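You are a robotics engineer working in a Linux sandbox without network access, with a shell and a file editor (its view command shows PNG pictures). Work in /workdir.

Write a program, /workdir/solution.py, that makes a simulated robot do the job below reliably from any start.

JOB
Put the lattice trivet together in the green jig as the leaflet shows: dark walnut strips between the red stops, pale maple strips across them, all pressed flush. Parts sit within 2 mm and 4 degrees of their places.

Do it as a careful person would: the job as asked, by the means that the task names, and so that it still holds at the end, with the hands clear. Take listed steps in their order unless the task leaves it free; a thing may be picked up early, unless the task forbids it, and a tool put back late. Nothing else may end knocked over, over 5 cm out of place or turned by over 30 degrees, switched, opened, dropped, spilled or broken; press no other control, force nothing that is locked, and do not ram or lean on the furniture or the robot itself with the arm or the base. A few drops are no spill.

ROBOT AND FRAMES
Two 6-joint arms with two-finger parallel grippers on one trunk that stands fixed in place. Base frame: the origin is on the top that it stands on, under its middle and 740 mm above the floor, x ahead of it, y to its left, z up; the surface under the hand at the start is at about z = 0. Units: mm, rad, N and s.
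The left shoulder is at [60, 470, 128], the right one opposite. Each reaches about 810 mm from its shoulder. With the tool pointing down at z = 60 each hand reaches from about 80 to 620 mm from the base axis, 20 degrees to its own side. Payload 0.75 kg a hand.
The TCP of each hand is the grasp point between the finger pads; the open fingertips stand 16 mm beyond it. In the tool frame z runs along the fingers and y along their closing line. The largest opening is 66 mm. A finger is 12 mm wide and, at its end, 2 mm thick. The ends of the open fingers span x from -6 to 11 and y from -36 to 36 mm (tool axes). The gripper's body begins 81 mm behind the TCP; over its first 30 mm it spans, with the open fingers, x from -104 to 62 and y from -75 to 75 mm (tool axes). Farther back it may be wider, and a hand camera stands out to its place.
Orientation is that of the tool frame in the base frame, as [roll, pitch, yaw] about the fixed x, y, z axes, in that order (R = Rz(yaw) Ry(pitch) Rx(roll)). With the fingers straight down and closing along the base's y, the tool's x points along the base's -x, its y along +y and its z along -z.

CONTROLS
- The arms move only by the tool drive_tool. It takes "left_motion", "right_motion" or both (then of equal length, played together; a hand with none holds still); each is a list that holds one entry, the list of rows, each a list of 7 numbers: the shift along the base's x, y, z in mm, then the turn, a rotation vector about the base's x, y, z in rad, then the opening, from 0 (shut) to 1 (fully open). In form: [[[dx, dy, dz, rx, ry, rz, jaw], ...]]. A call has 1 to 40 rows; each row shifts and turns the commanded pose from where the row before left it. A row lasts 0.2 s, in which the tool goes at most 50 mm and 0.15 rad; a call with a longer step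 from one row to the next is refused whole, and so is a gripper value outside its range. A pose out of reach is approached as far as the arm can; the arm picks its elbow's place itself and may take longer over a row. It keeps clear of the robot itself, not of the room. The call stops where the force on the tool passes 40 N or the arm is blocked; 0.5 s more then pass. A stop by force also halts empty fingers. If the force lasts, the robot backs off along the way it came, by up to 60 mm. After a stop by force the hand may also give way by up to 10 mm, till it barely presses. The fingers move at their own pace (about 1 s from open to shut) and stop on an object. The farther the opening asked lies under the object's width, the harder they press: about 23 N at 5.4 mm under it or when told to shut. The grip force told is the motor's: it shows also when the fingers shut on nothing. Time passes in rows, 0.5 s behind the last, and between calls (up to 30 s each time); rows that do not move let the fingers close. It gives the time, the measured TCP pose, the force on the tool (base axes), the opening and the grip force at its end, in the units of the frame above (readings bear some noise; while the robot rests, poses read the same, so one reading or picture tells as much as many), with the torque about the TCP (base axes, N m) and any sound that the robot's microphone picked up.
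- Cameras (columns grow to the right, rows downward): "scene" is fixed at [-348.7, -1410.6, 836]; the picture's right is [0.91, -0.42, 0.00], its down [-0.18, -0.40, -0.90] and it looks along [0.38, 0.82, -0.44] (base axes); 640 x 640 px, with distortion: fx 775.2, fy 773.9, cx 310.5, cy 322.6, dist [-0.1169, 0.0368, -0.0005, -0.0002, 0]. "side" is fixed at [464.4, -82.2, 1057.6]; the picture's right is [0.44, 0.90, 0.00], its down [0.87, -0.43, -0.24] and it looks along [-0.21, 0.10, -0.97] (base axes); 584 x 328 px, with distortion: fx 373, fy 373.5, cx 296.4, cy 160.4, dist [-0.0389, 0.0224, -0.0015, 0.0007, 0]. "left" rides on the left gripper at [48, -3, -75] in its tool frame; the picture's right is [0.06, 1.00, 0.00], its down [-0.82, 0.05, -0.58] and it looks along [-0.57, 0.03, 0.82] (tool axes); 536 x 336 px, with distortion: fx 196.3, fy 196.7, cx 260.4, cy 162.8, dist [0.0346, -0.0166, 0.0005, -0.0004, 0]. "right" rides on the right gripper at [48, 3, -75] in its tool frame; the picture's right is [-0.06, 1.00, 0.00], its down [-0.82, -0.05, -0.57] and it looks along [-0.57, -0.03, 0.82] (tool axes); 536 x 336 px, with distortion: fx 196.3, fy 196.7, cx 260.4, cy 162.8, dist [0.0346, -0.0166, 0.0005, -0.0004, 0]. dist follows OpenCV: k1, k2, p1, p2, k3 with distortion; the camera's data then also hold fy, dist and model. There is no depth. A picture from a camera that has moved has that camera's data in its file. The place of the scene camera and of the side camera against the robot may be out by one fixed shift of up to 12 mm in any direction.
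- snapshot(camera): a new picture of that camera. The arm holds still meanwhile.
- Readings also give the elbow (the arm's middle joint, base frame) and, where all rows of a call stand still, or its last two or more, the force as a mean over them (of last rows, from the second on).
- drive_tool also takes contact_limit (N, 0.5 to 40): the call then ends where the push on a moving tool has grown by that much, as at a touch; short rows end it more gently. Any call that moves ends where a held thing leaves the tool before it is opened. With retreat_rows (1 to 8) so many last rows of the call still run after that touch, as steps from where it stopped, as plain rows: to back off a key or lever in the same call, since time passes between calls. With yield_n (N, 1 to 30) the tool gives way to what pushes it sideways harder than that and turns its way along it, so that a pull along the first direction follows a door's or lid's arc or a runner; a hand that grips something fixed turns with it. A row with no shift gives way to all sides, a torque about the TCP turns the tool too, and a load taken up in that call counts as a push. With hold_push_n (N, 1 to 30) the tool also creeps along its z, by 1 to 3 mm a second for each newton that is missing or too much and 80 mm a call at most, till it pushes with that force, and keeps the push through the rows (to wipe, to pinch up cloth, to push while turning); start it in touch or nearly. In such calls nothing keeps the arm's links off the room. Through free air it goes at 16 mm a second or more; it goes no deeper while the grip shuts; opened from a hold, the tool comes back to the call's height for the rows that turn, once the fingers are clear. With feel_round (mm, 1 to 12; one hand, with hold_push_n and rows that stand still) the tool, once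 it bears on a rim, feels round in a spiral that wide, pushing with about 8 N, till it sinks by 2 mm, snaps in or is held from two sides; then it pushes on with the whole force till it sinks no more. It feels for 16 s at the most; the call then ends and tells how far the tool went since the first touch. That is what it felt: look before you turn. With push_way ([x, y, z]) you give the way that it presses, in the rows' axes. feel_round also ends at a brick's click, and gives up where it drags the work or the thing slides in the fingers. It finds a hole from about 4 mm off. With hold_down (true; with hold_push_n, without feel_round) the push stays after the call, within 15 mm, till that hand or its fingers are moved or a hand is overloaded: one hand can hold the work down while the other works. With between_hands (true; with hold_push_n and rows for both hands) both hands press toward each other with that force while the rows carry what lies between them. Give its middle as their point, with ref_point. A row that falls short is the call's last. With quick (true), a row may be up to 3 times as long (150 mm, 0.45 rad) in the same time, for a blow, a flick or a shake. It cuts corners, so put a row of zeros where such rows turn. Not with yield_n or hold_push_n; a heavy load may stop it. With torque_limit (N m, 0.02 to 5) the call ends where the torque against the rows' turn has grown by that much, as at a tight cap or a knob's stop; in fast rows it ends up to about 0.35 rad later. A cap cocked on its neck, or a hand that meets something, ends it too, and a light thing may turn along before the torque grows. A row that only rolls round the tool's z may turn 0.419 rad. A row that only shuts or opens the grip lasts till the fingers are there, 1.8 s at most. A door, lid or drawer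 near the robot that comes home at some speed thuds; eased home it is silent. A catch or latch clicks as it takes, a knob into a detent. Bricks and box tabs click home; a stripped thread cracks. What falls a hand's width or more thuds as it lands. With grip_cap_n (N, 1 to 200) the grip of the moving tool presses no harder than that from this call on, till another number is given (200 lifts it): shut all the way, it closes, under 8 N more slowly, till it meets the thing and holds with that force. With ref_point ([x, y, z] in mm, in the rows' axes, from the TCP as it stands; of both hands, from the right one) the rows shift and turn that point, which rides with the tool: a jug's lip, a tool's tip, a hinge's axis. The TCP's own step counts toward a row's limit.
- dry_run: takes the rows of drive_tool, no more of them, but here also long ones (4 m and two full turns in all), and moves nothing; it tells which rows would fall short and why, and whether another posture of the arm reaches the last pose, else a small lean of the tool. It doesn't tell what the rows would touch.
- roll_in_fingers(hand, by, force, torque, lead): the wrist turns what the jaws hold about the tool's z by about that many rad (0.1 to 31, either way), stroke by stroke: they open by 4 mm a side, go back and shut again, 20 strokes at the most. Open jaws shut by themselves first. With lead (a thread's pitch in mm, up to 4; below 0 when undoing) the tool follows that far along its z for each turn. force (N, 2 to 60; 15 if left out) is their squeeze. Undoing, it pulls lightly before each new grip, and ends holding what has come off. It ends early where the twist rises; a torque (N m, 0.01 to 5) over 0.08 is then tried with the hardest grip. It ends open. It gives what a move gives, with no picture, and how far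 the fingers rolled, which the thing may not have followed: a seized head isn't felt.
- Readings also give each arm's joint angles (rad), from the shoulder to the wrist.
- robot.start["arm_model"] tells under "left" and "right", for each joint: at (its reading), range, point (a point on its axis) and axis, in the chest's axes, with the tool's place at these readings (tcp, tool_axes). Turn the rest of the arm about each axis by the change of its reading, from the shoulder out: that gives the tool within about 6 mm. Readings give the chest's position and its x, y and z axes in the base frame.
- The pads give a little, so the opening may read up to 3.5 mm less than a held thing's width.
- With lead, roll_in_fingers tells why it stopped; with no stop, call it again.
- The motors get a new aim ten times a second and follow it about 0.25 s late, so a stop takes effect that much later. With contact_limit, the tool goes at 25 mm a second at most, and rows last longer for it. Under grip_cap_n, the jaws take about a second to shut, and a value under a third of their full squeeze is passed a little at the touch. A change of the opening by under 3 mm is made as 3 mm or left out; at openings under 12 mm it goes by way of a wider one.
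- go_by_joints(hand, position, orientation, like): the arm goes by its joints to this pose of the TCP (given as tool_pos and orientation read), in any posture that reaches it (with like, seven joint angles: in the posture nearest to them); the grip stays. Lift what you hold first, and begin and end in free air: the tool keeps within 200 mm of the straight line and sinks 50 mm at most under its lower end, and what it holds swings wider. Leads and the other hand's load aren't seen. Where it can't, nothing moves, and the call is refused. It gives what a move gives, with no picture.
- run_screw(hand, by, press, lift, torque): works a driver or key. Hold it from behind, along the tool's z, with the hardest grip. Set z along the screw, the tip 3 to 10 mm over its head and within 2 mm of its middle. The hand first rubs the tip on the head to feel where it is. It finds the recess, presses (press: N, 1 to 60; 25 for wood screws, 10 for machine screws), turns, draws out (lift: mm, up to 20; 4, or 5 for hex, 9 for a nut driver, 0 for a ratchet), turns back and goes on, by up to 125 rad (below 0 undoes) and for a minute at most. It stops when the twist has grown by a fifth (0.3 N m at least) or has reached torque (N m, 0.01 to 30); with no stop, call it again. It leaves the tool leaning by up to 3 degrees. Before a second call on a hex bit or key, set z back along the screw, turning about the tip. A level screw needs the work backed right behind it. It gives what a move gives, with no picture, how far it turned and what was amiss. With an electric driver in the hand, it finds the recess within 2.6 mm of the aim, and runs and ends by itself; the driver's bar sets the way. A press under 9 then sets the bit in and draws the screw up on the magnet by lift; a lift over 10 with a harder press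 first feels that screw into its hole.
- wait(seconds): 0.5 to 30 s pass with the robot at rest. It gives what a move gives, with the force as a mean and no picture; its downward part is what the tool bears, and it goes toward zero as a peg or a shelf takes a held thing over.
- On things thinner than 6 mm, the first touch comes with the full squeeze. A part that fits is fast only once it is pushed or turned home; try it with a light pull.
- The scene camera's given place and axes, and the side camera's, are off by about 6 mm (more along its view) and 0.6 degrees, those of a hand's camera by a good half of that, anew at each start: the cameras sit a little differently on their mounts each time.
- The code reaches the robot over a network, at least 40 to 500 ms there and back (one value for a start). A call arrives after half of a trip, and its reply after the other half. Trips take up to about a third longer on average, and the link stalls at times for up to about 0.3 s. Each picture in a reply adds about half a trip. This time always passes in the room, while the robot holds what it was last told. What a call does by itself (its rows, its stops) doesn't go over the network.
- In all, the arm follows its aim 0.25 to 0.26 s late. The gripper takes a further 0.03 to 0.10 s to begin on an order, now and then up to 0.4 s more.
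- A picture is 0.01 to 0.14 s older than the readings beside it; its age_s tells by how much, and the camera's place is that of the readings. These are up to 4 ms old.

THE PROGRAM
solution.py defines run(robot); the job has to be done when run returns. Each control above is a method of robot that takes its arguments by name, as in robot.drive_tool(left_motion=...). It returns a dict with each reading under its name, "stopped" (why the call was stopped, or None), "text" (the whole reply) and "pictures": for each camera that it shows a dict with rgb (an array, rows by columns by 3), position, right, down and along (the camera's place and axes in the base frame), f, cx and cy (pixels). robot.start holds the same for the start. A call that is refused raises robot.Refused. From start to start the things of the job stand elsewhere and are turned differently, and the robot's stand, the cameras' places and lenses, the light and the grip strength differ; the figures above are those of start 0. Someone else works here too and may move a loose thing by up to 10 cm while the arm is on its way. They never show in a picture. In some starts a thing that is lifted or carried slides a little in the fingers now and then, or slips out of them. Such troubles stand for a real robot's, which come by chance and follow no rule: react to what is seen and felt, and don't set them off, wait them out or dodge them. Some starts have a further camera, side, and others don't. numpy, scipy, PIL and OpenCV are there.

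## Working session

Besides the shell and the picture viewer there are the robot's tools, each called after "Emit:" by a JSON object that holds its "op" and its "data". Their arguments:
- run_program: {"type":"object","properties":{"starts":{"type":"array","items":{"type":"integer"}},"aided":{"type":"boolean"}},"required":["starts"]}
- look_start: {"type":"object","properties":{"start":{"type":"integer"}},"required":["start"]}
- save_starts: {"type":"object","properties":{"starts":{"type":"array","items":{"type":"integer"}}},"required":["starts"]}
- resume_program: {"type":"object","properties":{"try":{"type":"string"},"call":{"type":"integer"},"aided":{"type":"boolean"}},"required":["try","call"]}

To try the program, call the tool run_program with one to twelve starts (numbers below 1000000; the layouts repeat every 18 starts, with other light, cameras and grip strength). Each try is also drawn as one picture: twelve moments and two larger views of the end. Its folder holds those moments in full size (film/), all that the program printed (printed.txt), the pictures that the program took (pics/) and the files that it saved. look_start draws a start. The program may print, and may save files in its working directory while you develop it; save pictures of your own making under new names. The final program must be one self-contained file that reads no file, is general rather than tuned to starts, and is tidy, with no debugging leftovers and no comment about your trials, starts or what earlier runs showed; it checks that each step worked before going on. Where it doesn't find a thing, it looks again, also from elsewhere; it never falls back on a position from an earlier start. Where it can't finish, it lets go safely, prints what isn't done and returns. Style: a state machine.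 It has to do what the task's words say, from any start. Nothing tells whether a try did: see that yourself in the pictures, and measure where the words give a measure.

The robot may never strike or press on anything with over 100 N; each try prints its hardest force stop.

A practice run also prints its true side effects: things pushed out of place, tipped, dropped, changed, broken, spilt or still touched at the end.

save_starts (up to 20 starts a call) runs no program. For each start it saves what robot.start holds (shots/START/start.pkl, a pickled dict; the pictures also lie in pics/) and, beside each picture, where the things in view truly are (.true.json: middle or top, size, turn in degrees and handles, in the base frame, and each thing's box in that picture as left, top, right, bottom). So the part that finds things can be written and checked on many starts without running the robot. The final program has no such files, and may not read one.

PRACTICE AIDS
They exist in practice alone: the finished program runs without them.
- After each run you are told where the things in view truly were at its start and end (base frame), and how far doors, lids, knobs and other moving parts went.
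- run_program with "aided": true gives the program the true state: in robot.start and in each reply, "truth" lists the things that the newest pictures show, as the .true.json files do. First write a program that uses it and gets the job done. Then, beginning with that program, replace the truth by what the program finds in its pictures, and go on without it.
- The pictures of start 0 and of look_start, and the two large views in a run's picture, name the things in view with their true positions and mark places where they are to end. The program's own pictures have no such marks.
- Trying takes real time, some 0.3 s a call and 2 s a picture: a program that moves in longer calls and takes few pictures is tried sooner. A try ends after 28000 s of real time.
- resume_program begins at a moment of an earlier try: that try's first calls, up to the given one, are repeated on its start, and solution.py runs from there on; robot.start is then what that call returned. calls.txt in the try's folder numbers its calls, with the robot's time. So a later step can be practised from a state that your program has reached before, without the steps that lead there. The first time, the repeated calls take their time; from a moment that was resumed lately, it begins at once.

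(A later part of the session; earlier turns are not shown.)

```bash
cd /workdir/dev; wc -l p*.py dbg.py; cat p1.py p2.py
```

```text
   85 p1.py
  462 p2.py
  198 p3.py
  104 p4.py
  365 p5.py
   31 probe1.py
   25 probe2.py
   49 dbg.py
 1319 total
"""Assembles the lattice trivet in its jig.

The arms are soft and their readings are off, so every fine move is closed over
the hand cameras: edge models of the jig, the strips and the fingertips are
fitted to the pictures.  A state machine (class Job) takes each strip through
finding, gripping, carrying, seating, pressing and checking.

Units are mm, rad and N.  Poses are 4 x 4 matrices; a small change of a pose is
a shift and a rotation vector about the pose's own origin, in world axes.
"""
import itertools
from dataclasses import dataclass
from enum import Enum, auto

import cv2
import numpy as np
from scipy.spatial import ConvexHull
from scipy.spatial.transform import Rotation

DEG = np.pi / 180

# The kit.  A strip's frame lies in its middle: x along it, z up as it is built in.
PITCH = 42.0
LONG, SHORT = 208.0, 124.0
WIDTH, HEIGHT = 14.0, 18.0
NOTCH, CHAMFER = 14.4, 1.5
# The jig's frame lies in the middle of its plate's top, y along the walnut strips.
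PLATE_HALF, PLATE_TOP = 124.0, 12.0
BLOCK_HALF, BLOCK_TOP = 13.7, 3.7

# The gripper: opening and the middle of the fingers' ends in the tool frame.
FULL_OPENING = 66.0
TIP = np.array([3.0, 0.0, 16.5])


# ---------------------------------------------------------------- poses

def rotation(vector):
    return cv2.Rodrigues(np.asarray(vector, float))[0]


def frame(position=(0, 0, 0), axes=np.eye(3)):
    pose = np.eye(4)
    pose[:3, :3], pose[:3, 3] = axes, position
    return pose


def level(x, y, z, yaw):
    return frame((x, y, z), rotation((0, 0, yaw)))


def inverse(pose):
    return frame(-pose[:3, :3].T @ pose[:3, 3], pose[:3, :3].T)


def moved(pose, change):
    return frame(pose[:3, 3] + change[:3], rotation(change[3:]) @ pose[:3, :3])


def gap(goal, pose):
    """The change that takes pose to goal."""
    turn = Rotation.from_matrix(goal[:3, :3] @ pose[:3, :3].T).as_rotvec()
    return np.r_[goal[:3, 3] - pose[:3, 3], turn]


def apply(pose, points):
    return np.asarray(points, float) @ pose[:3, :3].T + pose[:3, 3]


def heading(pose):
    return np.arctan2(pose[1, 0], pose[0, 0])


def wrap(angle, period=2 * np.pi):
    return (angle + period / 2) % period - period / 2


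def spread(pose, shift, turn):
    """Covariance of a pose from deviations in mm and degrees along its own axes."""
    axes = np.kron(np.eye(2), pose[:3, :3])
    sigma = np.r_[np.broadcast_to(shift, 3), np.broadcast_to(turn, 3) * DEG]
    return axes @ np.diag(sigma ** 2) @ axes.T


HALF_TURN = level(0, 0, 0, np.pi)


# ---------------------------------------------------------------- edge models

BLOCK, STOP, PLATE, WALNUT, MAPLE, FINGER = range(6)
# For each kind of edge: the mix of red, green and blue that is larger inside than
# outside, and the least step that counts, as a share of the brightness there.
EDGE_MIX = np.array([[1, -1, 0], [1, -1, 0], [-1, 1, 0], [.6, -1.5, .4], [0, 0, 1],
                     [-.33, -.33, -.33]], np.float32)
EDGE_STEP = np.array([0.05, 0.15, 0.05, 0.045, 0.025, 0.2])
SPACING = 2.5


@dataclass
class Shape:
    """Points on the edges of a rigid thing, and the boxes that it fills."""
    point: np.ndarray
    tangent: np.ndarray
    faces: np.ndarray
    kind: np.ndarray
    boxes: np.ndarray


def shape_of(parts):
    """Builds a Shape from convex parts, each a kind and its corners."""
    boxes = np.array([[np.min(c, axis=0), np.max(c, axis=0)] for _, c in parts], float)
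    rows = []
    for kind, corners in parts:
        hull = ConvexHull(corners)
        for i, simplex in enumerate(hull.simplices):
            for k, j in enumerate(hull.neighbors[i]):
                one, other = hull.equations[i, :3], hull.equations[j, :3]
                a, b = hull.points[np.delete(simplex, k)]
                length = np.linalg.norm(b - a)
                if j < i or one @ other > 0.999 or length < 6:
                    continue
                for s in np.linspace(2, length - 2, int(length / SPACING)):
                    rows.append(np.r_[a + (b - a) * s / length, (b - a) / length, one, other, kind])
    rows = np.array(rows)
    point, faces = rows[:, :3], rows[:, 6:12].reshape(-1, 2, 3)
    keep = np.ones(len(rows), bool)
    if len({kind for kind, _ in parts}) == 1:
        # Where two parts of one piece of wood meet, there is no edge.
        for k in (0, 1):
            probe = (point + 0.2 * faces[:, k] - 0.1 * faces[:, 1 - k])[:, None]
            square = abs(faces[:, k]).max(1) > 0.99
            keep &= ~(square & ((probe > boxes[:, 0]) & (probe < boxes[:, 1])).all(2).any(1))
    return Shape(point[keep], rows[keep, 3:6], faces[keep], rows[keep, 12].astype(int), boxes)


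def box_corners(xs, ys, zs):
    return list(itertools.product(xs, ys, zs))


def jig_shape():
    parts = [(PLATE, box_corners((-PLATE_HALF, PLATE_HALF), (-PLATE_HALF, PLATE_HALF), (-PLATE_TOP, 0)))]
    for x, y in itertools.product((np.arange(4) - 1.5) * PITCH, repeat=2):
        corners = []
        for half, zs in ((BLOCK_HALF, (0, BLOCK_TOP - CHAMFER)), (BLOCK_HALF - CHAMFER, (BLOCK_TOP,))):
            corners += box_corners((x - half, x + half), (y - half, y + half), zs)
        parts.append((BLOCK, corners))
    for row, side in itertools.product(range(-2, 3), (-1, 1)):
        y = (LONG if abs(row) < 2 else SHORT) / 2 + 0.4
        section = ((y, 0), (y, 3.2), (y + 1.4, 4.6), (y + 8.8, 4.6), (y + 8.8, 0))
        parts.append((STOP, [(row * PITCH + x, side * v, z) for x in (-6, 6) for v, z in section]))
    return shape_of(parts)


def strip_shape(wood, length):
    """Walnut strips have their notches up, maple strips down."""
    up = 1 if wood == WALNUT else -1
    sides, half = (-WIDTH / 2, WIDTH / 2), HEIGHT / 2
    parts = [(wood, box_corners((-length / 2, length / 2), sides, (-up * half, 0)))]
    count = int(length / PITCH) + 1
    notches = (np.arange(count) - (count - 1) / 2) * PITCH
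    for a, b in zip(np.r_[-length / 2, notches + NOTCH / 2], np.r_[notches - NOTCH / 2, length / 2]):
        top = (a + CHAMFER * (a > -length / 2), b - CHAMFER * (b < length / 2))
        parts.append((wood, box_corners((a, b), sides, (0, up * (half - CHAMFER)))
                      + box_corners(top, sides, (up * half,))))
    return shape_of(parts)


JIG = jig_shape()
STRIPS = {(wood, length): strip_shape(wood, length)
          for wood in (WALNUT, MAPLE) for length in (LONG, SHORT)}

# One finger's outline as the hand camera sees it, y counted from its pad outward.
FINGER_FAR = np.array([[-1.9, 0.1, 16.6], [-16.4, 4.1, -23.4]])
FINGER_END = np.array([[-1.9, 0.1, 16.6], [7.5, 0.1, 16.6]])
FINGER_NEAR = np.array([[7.9, 2.0, 16.6], [14.2, 14.3, -13.4]])
FINGER_COVER = np.array([[-30.0, 7.0, -58.0], [-1.9, 0.1, 16.6], [7.9, 0.1, 16.6], [7.9, 2.0, 16.6],
                         [16.0, 17.5, -21.0], [17.5, 130.0, -22.0], [-30.0, 130.0, -58.0]])


@dataclass(eq=False)
class Body:
    """A shape at a pose.  With a covariance, a fit may move it."""
    shape: Shape
    pose: np.ndarray
    cov: np.ndarray = None
    shown: int = 0
    support: float = 0.0
    ends: tuple = (False, False)


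class Strip(Body):
    """A strip of the kit at a pose."""

    def __init__(self, wood, length, pose, cov=None):
        super().__init__(STRIPS[wood, length], pose, cov)
        self.wood, self.length = wood, length

    def at(self, pose, cov=None):
        return Strip(self.wood, self.length, pose, cov)

    def facing(self, direction):
        """The strip's pose, turned end for end if its x points against a direction."""
        return self.pose if self.pose[:3, 0] @ direction > 0 else self.pose @ HALF_TURN

    def line(self):
        return apply(self.pose, np.linspace((-self.length / 2, 0, 0), (self.length / 2, 0, 0), 15))

    def distance(self, points):
        """How far points lie from the strip's middle line, seen from above."""
        local = apply(inverse(level(*self.pose[:3, 3], heading(self.pose))), points)
        return np.hypot(np.maximum(abs(local[..., 0]) - self.length / 2, 0), local[..., 1])

    def miss(self, goal):
        """Where its two ends lie from those of a goal pose: along, across and up."""
        ends = np.array([[-self.length / 2, 0, 0], [self.length / 2, 0, 0]])
        return apply(inverse(goal) @ self.facing(goal[:3, 0]), ends) - ends

    def is_clear(self):
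        """Whether the last fit found the strip beyond doubt."""
        return all(self.ends) and self.support > (0.88 if self.wood == MAPLE else 0.72) and self.shown > 40


# ---------------------------------------------------------------- pictures

class Picture:
    """A hand camera's picture and its lens."""

    def __init__(self, data):
        self.rgb = cv2.GaussianBlur(data["rgb"].astype(np.float32), (0, 0), 0.6)
        self.focal = np.array([data["f"], data.get("fy", data["f"])])
        self.middle = np.array([data["cx"], data["cy"]])
        self.dist = np.array(data.get("dist", np.zeros(5)), float)
        axes = np.array([data["right"], data["down"], data["along"]]).T
        self.read_pose = frame(data["position"], Rotation.from_matrix(axes).as_matrix())
        self.free = np.ones(self.rgb.shape[:2], np.uint8)

    def project(self, camera, points):
        local = (points - camera[:3, 3]) @ camera[:3, :3]
        depth = np.maximum(local[..., 2], 0.3 * np.linalg.norm(local, axis=-1))
        x, y = local[..., 0] / depth, local[..., 1] / depth
        r = np.minimum(x * x + y * y, 3.0)
        k1, k2, p1, p2, k3 = self.dist
        scale = 1 + r * (k1 + r * (k2 + r * k3))
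        return np.stack([x * scale + 2 * p1 * x * y + p2 * (r + 2 * x * x),
                         y * scale + 2 * p2 * x * y + p1 * (r + 2 * y * y)], -1) * self.focal + self.middle

    def colours(self, pixels):
        return cv2.remap(self.rgb, pixels.astype(np.float32), None, cv2.INTER_LINEAR,
                         borderMode=cv2.BORDER_REPLICATE)

    def is_free(self, pixels):
        """Whether pixels lie in the picture and clear of the fingers."""
        x, y = np.moveaxis(np.rint(pixels).astype(int), -1, 0)
        rows, columns = self.free.shape
        inside = (x > 1) & (x < columns - 2) & (y > 1) & (y < rows - 2)
        return inside & (self.free[y * inside, x * inside] > 0)

    def hide_fingers(self, mount, opening):
        self.free[:] = 1
        for side in (-1, 1):
            corners = (FINGER_COVER + (0, opening / 2, 0)) * (1, side, 1)
            outline = np.concatenate([np.linspace(a, b, 12) for a, b in zip(corners, np.roll(corners, -1, 0))])
            cv2.fillPoly(self.free, [np.rint(self.project(mount, outline)).astype(np.int32)], 0)
        self.free = cv2.erode(self.free, np.ones((7, 7), np.uint8))

    def normals(self, camera, points, tangents, outward):
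        """Pixels of edge points, the edges' outward normals there and pixels per mm along them."""
        pixels = self.project(camera, points)
        along = (self.project(camera, points + 0.1 * tangents) - pixels) / 0.1
        scale = np.linalg.norm(along, axis=1) + 1e-9
        normals = along[:, ::-1] * (-1, 1) / scale[:, None]
        side = ((self.project(camera, points + 0.1 * outward) - pixels) * normals).sum(1)
        return pixels, normals * np.where(side < 0, -1, 1)[:, None], scale

    def find_edges(self, pixels, normals, kinds, reach):
        """Searches along each normal; gives the edge's pixel and whether there is one."""
        offsets = np.arange(-reach - 1, reach + 1.01, 0.25)
        probes = pixels[:, None] + offsets[:, None] * normals[:, None]
        colours = self.colours(probes)
        profile = (colours * EDGE_MIX[kinds][:, None]).sum(2)
        free = self.is_free(probes)
        steps = (profile[:, :-8] - profile[:, 8:]) * free[:, :-8] * free[:, 8:]
        offsets = offsets[4:-4]
        best = (steps * np.exp(-0.5 * (offsets / reach) ** 2)).argmax(1)
        peak = steps[np.arange(len(best)), best]
        share = np.maximum(steps - 0.6 * peak[:, None], 0) * (abs(offsets - offsets[best, None]) <= 2)
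        shift = (share * offsets).sum(1) / (share.sum(1) + 1e-9)
        found = (peak > EDGE_STEP[kinds] * colours.mean((1, 2)) + 1) & (abs(offsets[best]) < reach)
        return pixels + shift[:, None] * normals, found

    def slopes(self, camera, points, normals):
        """How far a point's image moves along its normal for each mm that the point moves."""
        pixels = self.project(camera, points)
        return np.stack([((self.project(camera, points + 0.01 * axis) - pixels) * normals).sum(1) / 0.01
                         for axis in np.eye(3)], 1)

    def plan_view(self, camera, ground):
        """Colours at a grid of world points, and where the picture shows them well."""
        pixels = self.project(camera, ground)
        rays = ground - camera[:3, 3]
        rays /= np.linalg.norm(rays, axis=-1, keepdims=True)
        return self.colours(pixels) + 1, self.is_free(pixels) & (rays[..., 2] < -0.3) & (rays @ camera[:3, 2] > 0.5)


def crosses_boxes(eye, points, body, margin, beyond):
    """Whether the rays from the eye to the points (or on, beyond them) pass through a body."""
    back = inverse(body.pose)
    start = apply(back, eye)
    rays = (apply(back, points) - start)[:, None] + 1e-9
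    one = (body.shape.boxes[:, 0] - margin - start) / rays
    other = (body.shape.boxes[:, 1] + margin - start) / rays
    enter, leave = np.minimum(one, other).max(2), np.maximum(one, other).min(2)
    return ((enter < leave) & (leave > 0) & (beyond | (enter < 1))).any(1)


def visible_edges(picture, camera, body, others):
    """A body's edge points that the picture should show, with pixels, normals and weights."""
    shape, eye = body.shape, camera[:3, 3]
    facing = np.einsum("ij,ikj->ik", apply(inverse(body.pose), eye) - shape.point, shape.faces)
    use = facing[:, 0] * facing[:, 1] < 0
    outward = shape.faces.sum(1)
    if shape.kind[0] == MAPLE:
        # Maple hardly stands out from the bench, but its lit top does from all around it.
        upward = shape.faces @ body.pose[2, :3] > 0.8
        use = (upward & (facing > 0)).any(1)
        outward = (shape.faces * ~upward[..., None]).sum(1)
    index = np.flatnonzero(use)
    points = apply(body.pose, shape.point[index])
    rays = points - eye
    use = picture.is_free(picture.project(camera, points))
    use &= rays @ camera[:3, 2] > 0.5 * np.linalg.norm(rays, axis=1)
    index, points = index[use], points[use]
    use = ~crosses_boxes(eye, points, body, -0.8, shape.kind[0] == WALNUT)
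    for other in others:
        alike = shape.kind[0] == other.shape.kind[0] == WALNUT
        if other is not body:
            use &= ~crosses_boxes(eye, points, other, 1.0, shape is JIG or alike)
    index, points = index[use], points[use]
    axes = body.pose[:3, :3].T
    pixels, normals, scale = picture.normals(camera, points, shape.tangent[index] @ axes, outward[index] @ axes)
    return index, pixels, normals, np.minimum(1, scale * SPACING / 4)


def fit(picture, camera, camera_cov, bodies, reaches, blockers=()):
    """Moves the camera and the loose bodies till the bodies' edges lie on the picture's.

    The edges are searched within each of the reaches (pixels) in turn.  Each body gets its
    pose, covariance and the share of its edges that the picture bears out.  Returns the
    camera's pose and covariance.
    """
    eye = Body(None, camera, camera_cov)
    loose = [b for b in [eye, *bodies] if b.cov is not None]
    column = {id(b): 6 * i for i, b in enumerate(loose)}
    expected = [b.pose for b in loose]
    size = 6 * len(loose) + len(EDGE_STEP)
    prior = np.eye(size) / 0.3 ** 2
    for i, b in enumerate(loose):
        prior[6 * i:6 * i + 6, 6 * i:6 * i + 6] = np.linalg.inv(b.cov)
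    # Blur and glare make each kind of thing look a little larger or smaller than it is.
    swell = np.zeros(len(EDGE_STEP))
    information = prior
    for reach in reaches:
        edges = []
        for body in bodies:
            index, pixels, normals, weight = visible_edges(picture, eye.pose, body, [*bodies, *blockers])
            body.shown, body.support, body.ends = len(index), 0.0, (False, False)
            if len(index):
                target, found = picture.find_edges(pixels, normals, body.shape.kind[index], reach)
                edges.append((body, index, target, normals, weight, found))
        for _ in range(3):
            information = prior.copy()
            pull = prior @ np.concatenate([gap(e, b.pose) for e, b in zip(expected, loose)] + [-swell])
            for body, index, target, normals, weight, found in edges:
                kinds, points = body.shape.kind[index], apply(body.pose, body.shape.point[index])
                miss = ((target - picture.project(eye.pose, points)) * normals).sum(1) - swell[kinds]
                slopes = picture.slopes(eye.pose, points, normals)
                rows = np.zeros((len(index), size))
                rows[np.arange(len(index)), 6 * len(loose) + kinds] = 1
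                for sign, b in ((-1, eye), (1, body)):
                    if id(b) in column:
                        rows[:, column[id(b)]:column[id(b)] + 6] = sign * np.c_[
                            slopes, np.cross(points - b.pose[:3, 3], slopes)]
                noise = reach / 5
                trust = found * weight / (noise ** 2 + miss ** 2)
                information += rows.T @ (rows * trust[:, None])
                pull += rows.T @ (trust * miss)
            change = np.linalg.solve(information, pull)
            for i, b in enumerate(loose):
                b.pose = moved(b.pose, change[6 * i:6 * i + 6])
            swell += change[6 * len(loose):]
    cov = np.linalg.inv(information)
    for i, b in enumerate(loose):
        b.cov = cov[6 * i:6 * i + 6, 6 * i:6 * i + 6]
    for body, index, target, normals, weight, found in edges:
        miss = ((target - picture.project(eye.pose, apply(body.pose, body.shape.point[index]))) * normals).sum(1)
        good = found & (abs(miss - swell[body.shape.kind[index]]) < 1.3)
        body.support = float(weight @ good / weight.sum())
        if body.shape is not JIG and good.any():
            body.ends = ends_shown(picture, body.shape, index[good], target[good], normals[good])
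    return eye.pose, eye.cov


def ends_shown(picture, shape, index, pixels, normals):
    """For each end of a strip: whether its edge was found, with another colour beyond it."""
    kind = shape.kind[0]
    probes = pixels[:, None] + np.array([-2.0, 3.0, 6.0])[:, None] * normals[:, None]
    colours = picture.colours(probes)
    tone = colours @ EDGE_MIX[kind]
    plain = np.median(tone[:, 0]) - tone[:, 1:].max(1) > EDGE_STEP[kind] * colours.mean()
    plain &= picture.is_free(probes[:, 1]) & (abs(shape.tangent[index, 1]) > 0.9)
    x = shape.point[index, 0] / shape.boxes[0, 1, 0]
    return tuple(bool((plain & (side * x > 0.999)).sum() >= 2) for side in (-1, 1))


# ---------------------------------------------------------------- finding things

def find_mount(picture, nominal, opening):
    """Where the camera truly sits on the tool, from the fingertips in its picture; or None."""
    points, tangents, outward = [], [], []
    for side in (-1, 1):
        for (a, b), count in ((FINGER_FAR, 14), (FINGER_END, 8), (FINGER_NEAR, 14)):
            for share in np.linspace(0.15, 0.85, count):
                point = a + (b - a) * share
                points.append((point + (0, opening / 2, 0)) * (1, side, 1))
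                tangents.append((b - a) * (1, side, 1) / np.linalg.norm(b - a))
                outward.append((point - (3, 4, 4)) * (1, side, 1))
    points, tangents, outward = np.array(points), np.array(tangents), np.array(outward)
    kinds = np.full(len(points), FINGER)
    _, normals, _ = picture.normals(nominal, points, tangents, outward)
    shifts = np.array(list(itertools.product(np.arange(-11, 11.1, 1.0), np.arange(-11, 11.1, 1.0),
                                             np.arange(-14, 14.1, 2.0))))
    pixels = picture.project(nominal, points - shifts[:, None])
    inner, outer = (picture.colours(pixels + s * normals).mean(2) + 5 for s in (-2.0, 2.0))
    mount = frame(nominal[:3, 3] + shifts[np.minimum(np.log(outer / inner), 0.7).sum(1).argmax()], nominal[:3, :3])
    prior = np.linalg.inv(spread(nominal, 5, 0.3))
    for reach in (4, 3, 2.5, 2.5):
        pixels, normals, _ = picture.normals(mount, points, tangents, outward)
        target, found = picture.find_edges(pixels, normals, kinds, reach)
        miss = ((target - pixels) * normals).sum(1)
        slopes = picture.slopes(mount, points, normals)
        rows = -np.c_[slopes, np.cross(points - mount[:3, 3], slopes)]
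        trust = found / ((reach / 4) ** 2 + miss ** 2)
        mount = moved(mount, np.linalg.solve(prior + rows.T @ (rows * trust[:, None]),
                                             prior @ gap(nominal, mount) + rows.T @ (trust * miss)))
    return mount if np.mean(found & (abs(miss) < 0.8)) > 0.7 else None


def ground_grid(middle, half, step, z):
    ticks = np.arange(-half, half + 0.1, step)
    x, y = np.meshgrid(middle[0] + ticks, middle[1] + ticks)
    return np.stack([x, y, np.full_like(x, z)], -1)


def greenness(colours):
    red, green, blue = np.moveaxis(colours, -1, 0)
    return ((2 * green - red - blue) > 0.055 * colours.sum(-1)) & (green > 0.97 * red)


def find_jig(picture, camera):
    """The jig's pose as seen from a roughly known camera pose, or None."""
    step = 3.0
    ground = ground_grid(camera[:2, 3] + 150 * camera[:2, 2], 600, step, PLATE_TOP)
    colours, valid = picture.plan_view(camera, ground)
    green = (np.where(greenness(colours), 1, -1) * valid).astype(np.float32)
    around = ground_grid((0, 0), 195, step, 0)
    guesses = []
    for yaw in np.arange(-45, 45, 3) * DEG:
        local = abs(apply(level(0, 0, 0, -yaw), around)[..., :2])
        block = (abs(local % PITCH - PITCH / 2) < BLOCK_HALF).all(-1) & (local < 2 * PITCH).all(-1)
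        out = local.max(-1) - PLATE_HALF
        pattern = np.select([block, out < 0, out < 18], [-2, 1, -0.5]).astype(np.float32)
        score = cv2.filter2D(green, -1, pattern, borderType=cv2.BORDER_CONSTANT)
        guesses.append((score.max(), *ground.reshape(-1, 3)[score.argmax()], yaw))
    _, x, y, z, yaw = max(guesses)
    best, most = None, 0
    for quarter, dx, dy in [(q, *d) for d in ((0, 0), (7, 0), (-7, 0), (0, 7), (0, -7)) for q in (0, 1)]:
        pose = level(x + dx, y + dy, z, yaw + quarter * np.pi / 2)
        jig = Body(JIG, pose, spread(pose, 12, 4))
        fit(picture, camera, None, [jig], (10, 8, 5, 3, 2.5))
        if jig.support > most and jig.shown > 250:
            best, most = jig, jig.support
        if quarter and most > 0.85:
            break
    return best.pose if most > 0.7 else None


def bar_guesses(picture, camera, wood, middle, half, z):
    """Places where the plan view shows a bar of this wood's colour: (length, pose), best first."""
    step = 2.0
    ground = ground_grid(middle, half, step, z + (HEIGHT / 2 if wood == MAPLE else 3))
    colours, valid = picture.plan_view(camera, ground)
    if wood == MAPLE:
        tone, flank, enough = np.log(colours[..., 2]), 6, 0.12
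    else:
        dark = -np.log(colours[..., 1])
        tone, flank, enough = dark - 0.6 * (colours[..., 0] < 1.12 * colours[..., 1]), 8, 0.4
    tone = np.where(valid, tone, np.nan).astype(np.float32)
    size = tone.shape[0]
    centre = (size - 1) / 2
    guesses = []
    for yaw in np.arange(-90, 90, 3.0):
        turned = cv2.warpAffine(tone, cv2.getRotationMatrix2D((centre, centre), yaw, 1), (size, size),
                                borderValue=np.nan)
        core = np.minimum(np.roll(turned, 1, 0), np.roll(turned, -1, 0))
        ridge = core - np.maximum(np.roll(turned, flank, 0), np.roll(turned, -flank, 0))
        vote = np.nan_to_num(np.clip(ridge / enough, 0, 1) - 0.4).astype(np.float32)
        for length in (LONG, SHORT):
            inner, outer = (cv2.boxFilter(vote, -1, (int(n / step) | 1, 1), normalize=False,
                                          borderType=cv2.BORDER_CONSTANT) for n in (length, length + 40))
            score = 2 * inner - outer
            peaks = (score == cv2.dilate(score, np.ones((9, 41), np.uint8))) & (inner > 12)
            for row, col in zip(*np.nonzero(peaks)):
                pose = level(*middle[:2], z, yaw * DEG) @ frame(((col - centre) * step, (row - centre) * step, 0))
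                guesses.append((score[row, col], length, pose))
    return [guess[1:] for guess in sorted(guesses, key=lambda guess: -guess[0])]


def refit(picture, camera, strip, others):
    """Fits a loose strip to a picture, from the best of a few starts along its length."""
    near = picture.focal[0] / np.linalg.norm(strip.pose[:3, 3] - camera[:3, 3])
    doubt = np.sqrt(strip.pose[:3, 0] @ strip.cov[:3, :3] @ strip.pose[:3, 0])
    trials = []
    for shift in (0, -doubt, doubt, -2 * doubt, 2 * doubt):
        trial = strip.at(strip.pose @ frame((shift, 0, 0)), strip.cov)
        fit(picture, camera, None, [trial], (3 + 4 * near, 3 + 2 * near, 3, 2.5), others)
        trials.append(trial)
        if trial.support < 0.4 or trial.is_clear():
            break
    return max(trials, key=lambda trial: trial.support + 0.2 * sum(trial.ends))


def find_strips(picture, camera, wood, middle, half, others):
    """The strips of one wood that stand on the bench around a place and show from end to end."""
    found, tried = [], []
    for length, pose in bar_guesses(picture, camera, wood, middle, half, HEIGHT / 2):
        guess = Strip(wood, length, pose, spread(pose, (6, 5, 2.5), (0.5, 0.8, 3)))
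        if any(np.mean(strip.distance(guess.line()) < 11) > 0.25 for strip in found):
            continue
        if any(other.length == length and other.distance(guess.line()).max() < 14 for other in tried):
            continue
        tried.append(guess)
        strip = refit(picture, camera, guess, [*others, *found])
        if strip.is_clear():
            found.append(strip)
        if len(tried) > len(found) + 8:
            break
    return found
```

```bash
cd /workdir/dev; cat p3.py p4.py
```

```text
# ---------------------------------------------------------------- arms

JOINTS = [0, 1, 3, 4, 5, 6]
STIFFNESS = np.array([60.0, 310.0, 300.0, 60.0, 60.0, 30.0]) * 1000
ROW_SHIFT, ROW_TURN = 48.0, 0.14
REACH = 585.0


class Stopped(Exception):
    """A move could not be made to its end."""


def fingers_at(pose, lean=0.0):
    """The tool with its fingertips at a pose: pointing down, looking along x, its wrist drawn back by lean."""
    return pose @ frame(axes=rotation((0, -lean, 0)) @ np.diag([-1.0, 1.0, -1.0])) @ frame(-TIP)


def raised(pose, height):
    return frame((0, 0, height)) @ pose


class Arm:
    """One arm: its kinematics, what its readings lack, and moves that allow for friction.

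    A joint comes to rest short of its command by a sag and by a dead band against the
    way it went.  Both are learnt from each free move and added to the next.
    """

    def __init__(self, robot, hand):
        self.robot, self.hand = robot, hand
        model, chest = robot.start["arm_model"][hand], np.array(robot.start["chest position"])
        self.points = np.array(model["point"])[JOINTS] + chest
        self.axes = np.array(model["axis"])[JOINTS]
        self.axes /= np.linalg.norm(self.axes, axis=1)[:, None]
        self.home = np.array(model["at"])[JOINTS]
        self.home_pose = frame(model["tcp"] + chest, Rotation.from_matrix(np.array(model["tool_axes"]).T).as_matrix())
        self.shoulder = self.points[1]
        self.side = np.sign(self.shoulder[1])
        self.offsets, self.error = np.zeros(6), np.zeros(6)
        self.lag = np.array([[0, 4], [-12, 9], [-9, 6], [0, 2], [0, 2], [0, 4]]) * 1e-3
        self.lag_cov = np.tile(np.diag([5e-3, 1.5e-3]) ** 2, (6, 1, 1))
        self.way = np.zeros(6)
        self.take(robot.start)
        self.command, self.opening = self.angles, FULL_OPENING
        self.read_mount = inverse(self.read_pose) @ Picture(robot.start["pictures"][hand]).read_pose
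        self.mount = None

    def take(self, reply):
        self.angles = np.array(reply[self.hand + "_joint angles"])[JOINTS]
        self.width = reply[self.hand + "_width"]
        self.force = np.array(reply[self.hand + "_ft_force"])
        self.read_pose = frame(reply[self.hand + "_tool_pos"],
                               Rotation.from_euler("xyz", reply[self.hand + "_orientation"]).as_matrix())

    def picture(self):
        """A new picture of the hand camera.  Its place tells how far the arm has crept."""
        picture = Picture(self.robot.snapshot(camera=self.hand)["pictures"][self.hand])
        now = picture.read_pose @ inverse(self.read_mount)
        self.angles = self.angles + np.linalg.solve(self.forward(self.angles)[1], gap(now, self.read_pose))
        self.read_pose = now
        if self.mount is not None:
            picture.hide_fingers(self.mount, self.width)
        return picture

    def forward(self, angles):
        """The tool's pose at these joint angles, and how each joint changes it."""
        chain, points, axes = np.eye(4), [], []
        for point, axis, angle in zip(self.points, self.axes, angles - self.home):
            points.append(apply(chain, point))
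            axes.append(chain[:3, :3] @ axis)
            turn = rotation(axis * angle)
            chain = chain @ frame(point - turn @ point, turn)
        pose = chain @ self.home_pose
        return pose, np.hstack([np.cross(axes, pose[:3, 3] - points), axes]).T

    def solve(self, pose, angles):
        """The joint readings, near the given ones, at which the tool truly has this pose."""
        goal, angles = moved(pose, -self.error), angles + self.offsets
        for _ in range(40):
            there, slopes = self.forward(angles)
            step = np.linalg.solve(slopes, gap(goal, there))
            angles = angles + step / max(1, abs(step).max() / 0.3)
            if abs(step).max() < 1e-4:
                return angles - self.offsets
        raise Stopped("the pose is out of reach")

    @property
    def pose(self):
        return moved(self.forward(self.angles + self.offsets)[0], self.error)

    def wrist(self, pose):
        """Where the wrist lies from the shoulder at this pose of the tool."""
        return pose[:3, 3] - 200 * pose[:3, 2] - self.shoulder

    def stretch(self, pose):
        return np.linalg.norm(self.wrist(pose))

    def bearing(self, point):
        return np.arctan2(point[1] - self.shoulder[1], point[0] - self.shoulder[0])

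    def twist(self, pose):
        """The camera's heading, counted from straight away from the shoulder."""
        return wrap(heading(pose @ HALF_TURN) - self.bearing(pose[:3, 3]))

    def within_reach(self, pose):
        """The pose, shifted toward or away from the shoulder as far as need be."""
        wrist = self.wrist(pose)
        out = np.linalg.norm(wrist[:2])
        wanted = np.clip(out, 240, np.sqrt((REACH - 20) ** 2 - wrist[2] ** 2))
        return frame(np.r_[wrist[:2] * (wanted / out - 1), 0]) @ pose

    def line(self, start, goal, speed, about=np.eye(4)):
        """Poses from start to goal that ease in and out.  The frame about, on the tool, goes straight."""
        turn = self.twist(goal) + self.bearing(goal[:3, 3]) - self.twist(start) - self.bearing(start[:3, 3])
        turn = np.array([0, 0, 0, 0, 0, turn])
        rest = gap(moved(goal @ about, -turn), start @ about)
        count = int(max(np.linalg.norm(rest[:3]), 260 * np.linalg.norm((rest + turn)[3:])) * 1.5 / speed) + 2
        shares = (1 - np.cos(np.linspace(0, np.pi, count + 1)[1:])) / 2
        return [moved(moved(start @ about, rest * share), turn * share) @ inverse(about) for share in shares]

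    def route(self, goals, speed=35.0, about=np.eye(4)):
        starts = [self.pose, *goals]
        return [pose for start, goal in zip(starts, goals) for pose in self.line(start, goal, speed, about)]

    def rows(self, commands):
        poses = [self.forward(command)[0] for command in (self.command, *commands)]
        return [gap(pose, last) for last, pose in zip(poses, poses[1:])]

    def can_follow(self, poses):
        """Asks the robot whether the tool can pass through these poses."""
        commands = [self.angles]
        try:
            for pose in poses:
                commands.append(self.solve(pose, commands[-1]))
        except Stopped:
            return False
        chosen = np.unique(np.linspace(1, len(poses), 36).round().astype(int))
        rows = [[*map(float, row), self.opening / FULL_OPENING] for row in self.rows([commands[i] for i in chosen])]
        text = self.robot.dry_run(**{self.hand + "_motion": [rows]})["text"]
        if "fall short" in text: print("   dry:", text[:200])  #DBG
        return "fall short" not in text

    def send(self, commands):
        """Plays joint commands as rows of the tool."""
        rows = []
        for step in self.rows(commands):
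            parts = int(max(np.linalg.norm(step[:3]) / ROW_SHIFT, np.linalg.norm(step[3:]) / ROW_TURN)) + 1
            rows += [[*map(float, step / parts), self.opening / FULL_OPENING]] * parts
        self.command = commands[-1]
        for first in range(0, len(rows), 40):
            reply = self.robot.drive_tool(**{self.hand + "_motion": [rows[first:first + 40]]})
            self.take(reply)
            if reply["stopped"]:
                self.command = self.angles
                raise Stopped(reply["stopped"])

    def follow(self, poses, free=True):
        """Takes the tool through poses, one a row; free tells that it ends without touching."""
        start = angles = self.angles
        commands, driven = [], np.zeros(6, bool)
        for pose in poses:
            goal = self.solve(pose, angles)
            going = abs(goal - angles) > 1.2e-3
            self.way = np.where(going, np.sign(goal - angles), self.way)
            angles = np.where(going, goal, angles)
            driven |= going
            commands.append(np.where(driven, goal + self.lag[:, 0] + 0.85 * self.way * self.lag[:, 1], self.command))
        self.send(commands)
        self.lag_cov[:, 0, 0] += (0.5e-3 + 0.01 * np.linalg.norm(self.angles - start)) ** 2
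        self.lag_cov[:, 1, 1] += 0.2e-3 ** 2
        for j in np.flatnonzero(driven & free):
            row = np.array([1, self.way[j]])
            gain = self.lag_cov[j] @ row / (row @ self.lag_cov[j] @ row + 2e-3 ** 2)
            self.lag[j] += gain * (self.command[j] - self.angles[j] - row @ self.lag[j])
            self.lag_cov[j] -= np.outer(gain, row @ self.lag_cov[j])

    def go(self, *goals, speed=35.0, free=True):
        self.follow(self.route(goals, speed), free)

    def jump(self, pose):
        """Goes by the joints, which also makes the robot's commanded pose known."""
        self.command = self.solve(pose, self.angles) + self.lag[:, 0]
        goal = self.forward(self.command)[0]
        self.take(self.robot.go_by_joints(hand=self.hand, position=goal[:3, 3].tolist(),
                                          orientation=Rotation.from_matrix(goal[:3, :3]).as_euler("xyz").tolist(),
                                          like=np.insert(self.command, 2, 0).tolist()))

    def set_opening(self, opening):
        if opening != self.opening:
            self.opening = opening
            self.send([self.command])

    def push(self, *forces):
        """Presses straight down from where the tool stands, with one force (N) a row."""
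        yielding = -self.forward(self.angles)[1][2] / STIFFNESS
        self.send([self.angles + self.lag[:, 0] + force * yielding for force in forces])


# ---------------------------------------------------------------- the bench

WOOD_NAMES = {WALNUT: "walnut", MAPLE: "maple"}


@dataclass(frozen=True)
class Slot:
    """The place of one strip in the jig."""
    wood: int
    row: int

    @property
    def length(self):
        return LONG if abs(self.row) < 2 else SHORT

    def strip(self, jig):
        offset = self.row * PITCH
        x, y, yaw = (offset, 0, np.pi / 2) if self.wood == WALNUT else (0, offset, 0)
        return Strip(self.wood, self.length, jig @ level(x, y, HEIGHT / 2, yaw))

    def __str__(self):
        return f"{'long' if self.length == LONG else 'short'} {WOOD_NAMES[self.wood]} strip in row {self.row:+d}"


# The leaflet's steps, in its order.
STEPS = [[Slot(wood, row) for row in rows] for wood in (WALNUT, MAPLE) for rows in ((0, -1, 1), (-2, 2))]


class Bench:
    """What is known of the jig and the strips, and the looks that tell it."""

    def __init__(self, arms):
        self.arms = arms
        self.jig = None
        self.sightings = []
        self.loose = []
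        self.filled = []

    def calibrate(self, arm, tool):
        """Adds a sighting of the tool in the jig's frame; refits all joint offsets and the jig's place."""
        for other, _, earlier in self.sightings:
            if other is arm and np.linalg.norm(gap(tool, earlier) * (1, 1, 1, 200, 200, 200)) < 60:
                return
        self.sightings.append((arm, arm.angles, tool))
        prior = np.diag(np.r_[np.tile([1, 1.5, 1.5, 3, 3, 3], 2) * DEG, 1e3, 1e3, 10] ** -2.0)
        weight = np.array([1.2, 1.2, 1.2, 0.25 * DEG, 0.25 * DEG, 0.25 * DEG]) ** -2
        for _ in range(4):
            information = prior.copy()
            pull = -prior @ np.concatenate([a.offsets for a in self.arms] + [np.zeros(3)])
            for seen_by, angles, seen in self.sightings:
                pose, slopes = seen_by.forward(angles + seen_by.offsets)
                x, y, _ = pose[:3, 3] - self.jig[:3, 3]
                rows = np.zeros((6, 15))
                first = 6 * self.arms.index(seen_by)
                rows[:, first:first + 6] = slopes
                rows[[0, 1, 0, 1, 5], [12, 13, 14, 14, 14]] = -1, -1, y, -x, -1
                information += rows.T @ (rows * weight[:, None])
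                pull += rows.T @ (weight * gap(self.jig @ seen, pose))
            change = np.linalg.solve(information, pull)
            for i, each in enumerate(self.arms):
                each.offsets = each.offsets + change[6 * i:6 * i + 6]
            self.jig = moved(self.jig, np.r_[change[12:14], 0, 0, 0, change[14]])

    def sight_jig(self, arm, picture):
        """Searches a whole picture for the jig and calibrates by it; tells whether it was there."""
        seen = find_jig(picture, arm.pose @ arm.mount)
        if seen is not None:
            seen = seen if seen[0, 0] > 0 else seen @ HALF_TURN
            if self.jig is None:
                self.jig = level(*seen[:2, 3], PLATE_TOP, heading(seen))
            self.calibrate(arm, inverse(seen) @ arm.pose)
        return seen is not None

    def fixed(self):
        return [Body(JIG, self.jig)] + [slot.strip(self.jig) for slot in self.filled]

    def look(self, arm, held=None):
        """Takes a picture and, where it shows enough of the jig, corrects the arm's pose by it.

        A held strip is given at its pose in the tool frame.  Returns the picture and the camera's pose.
        """
        picture = arm.picture()
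        arm.error = np.zeros(6)
        bodies, tool = self.fixed(), arm.pose
        blockers = self.loose + ([held.at(tool @ held.pose)] if held else [])
        camera, cov = fit(picture, tool @ arm.mount, spread(tool, 2.5, 0.7), bodies, (7, 5, 3, 2.5), blockers)
        if bodies[0].support > 0.7 and bodies[0].shown > 120:
            arm.error = gap(camera @ inverse(arm.mount), tool)
        DEBUG.look(self, arm, picture, camera, bodies, blockers)  #DBG
        return picture, arm.pose @ arm.mount

    def spot(self, picture, camera, wood, middle, half):
        """Notes the loose strips of one wood that a picture shows from end to end; returns them."""
        seen = []
        for strip in find_strips(picture, camera, wood, middle, half, self.fixed()):
            x, y, _ = abs(apply(inverse(self.jig), strip.line())).T
            behind = apply(inverse(self.jig), strip.pose[:3, 3])[0] > PLATE_HALF and y.max() < 240
            if np.maximum(x, y).min() > PLATE_HALF and not behind:
                self.loose = [s for s in self.loose if s.distance(strip.line()).min() > 10] + [strip]
                seen.append(strip)
        DEBUG.show(picture, camera, seen, "spot")  #DBG
        return seen
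```

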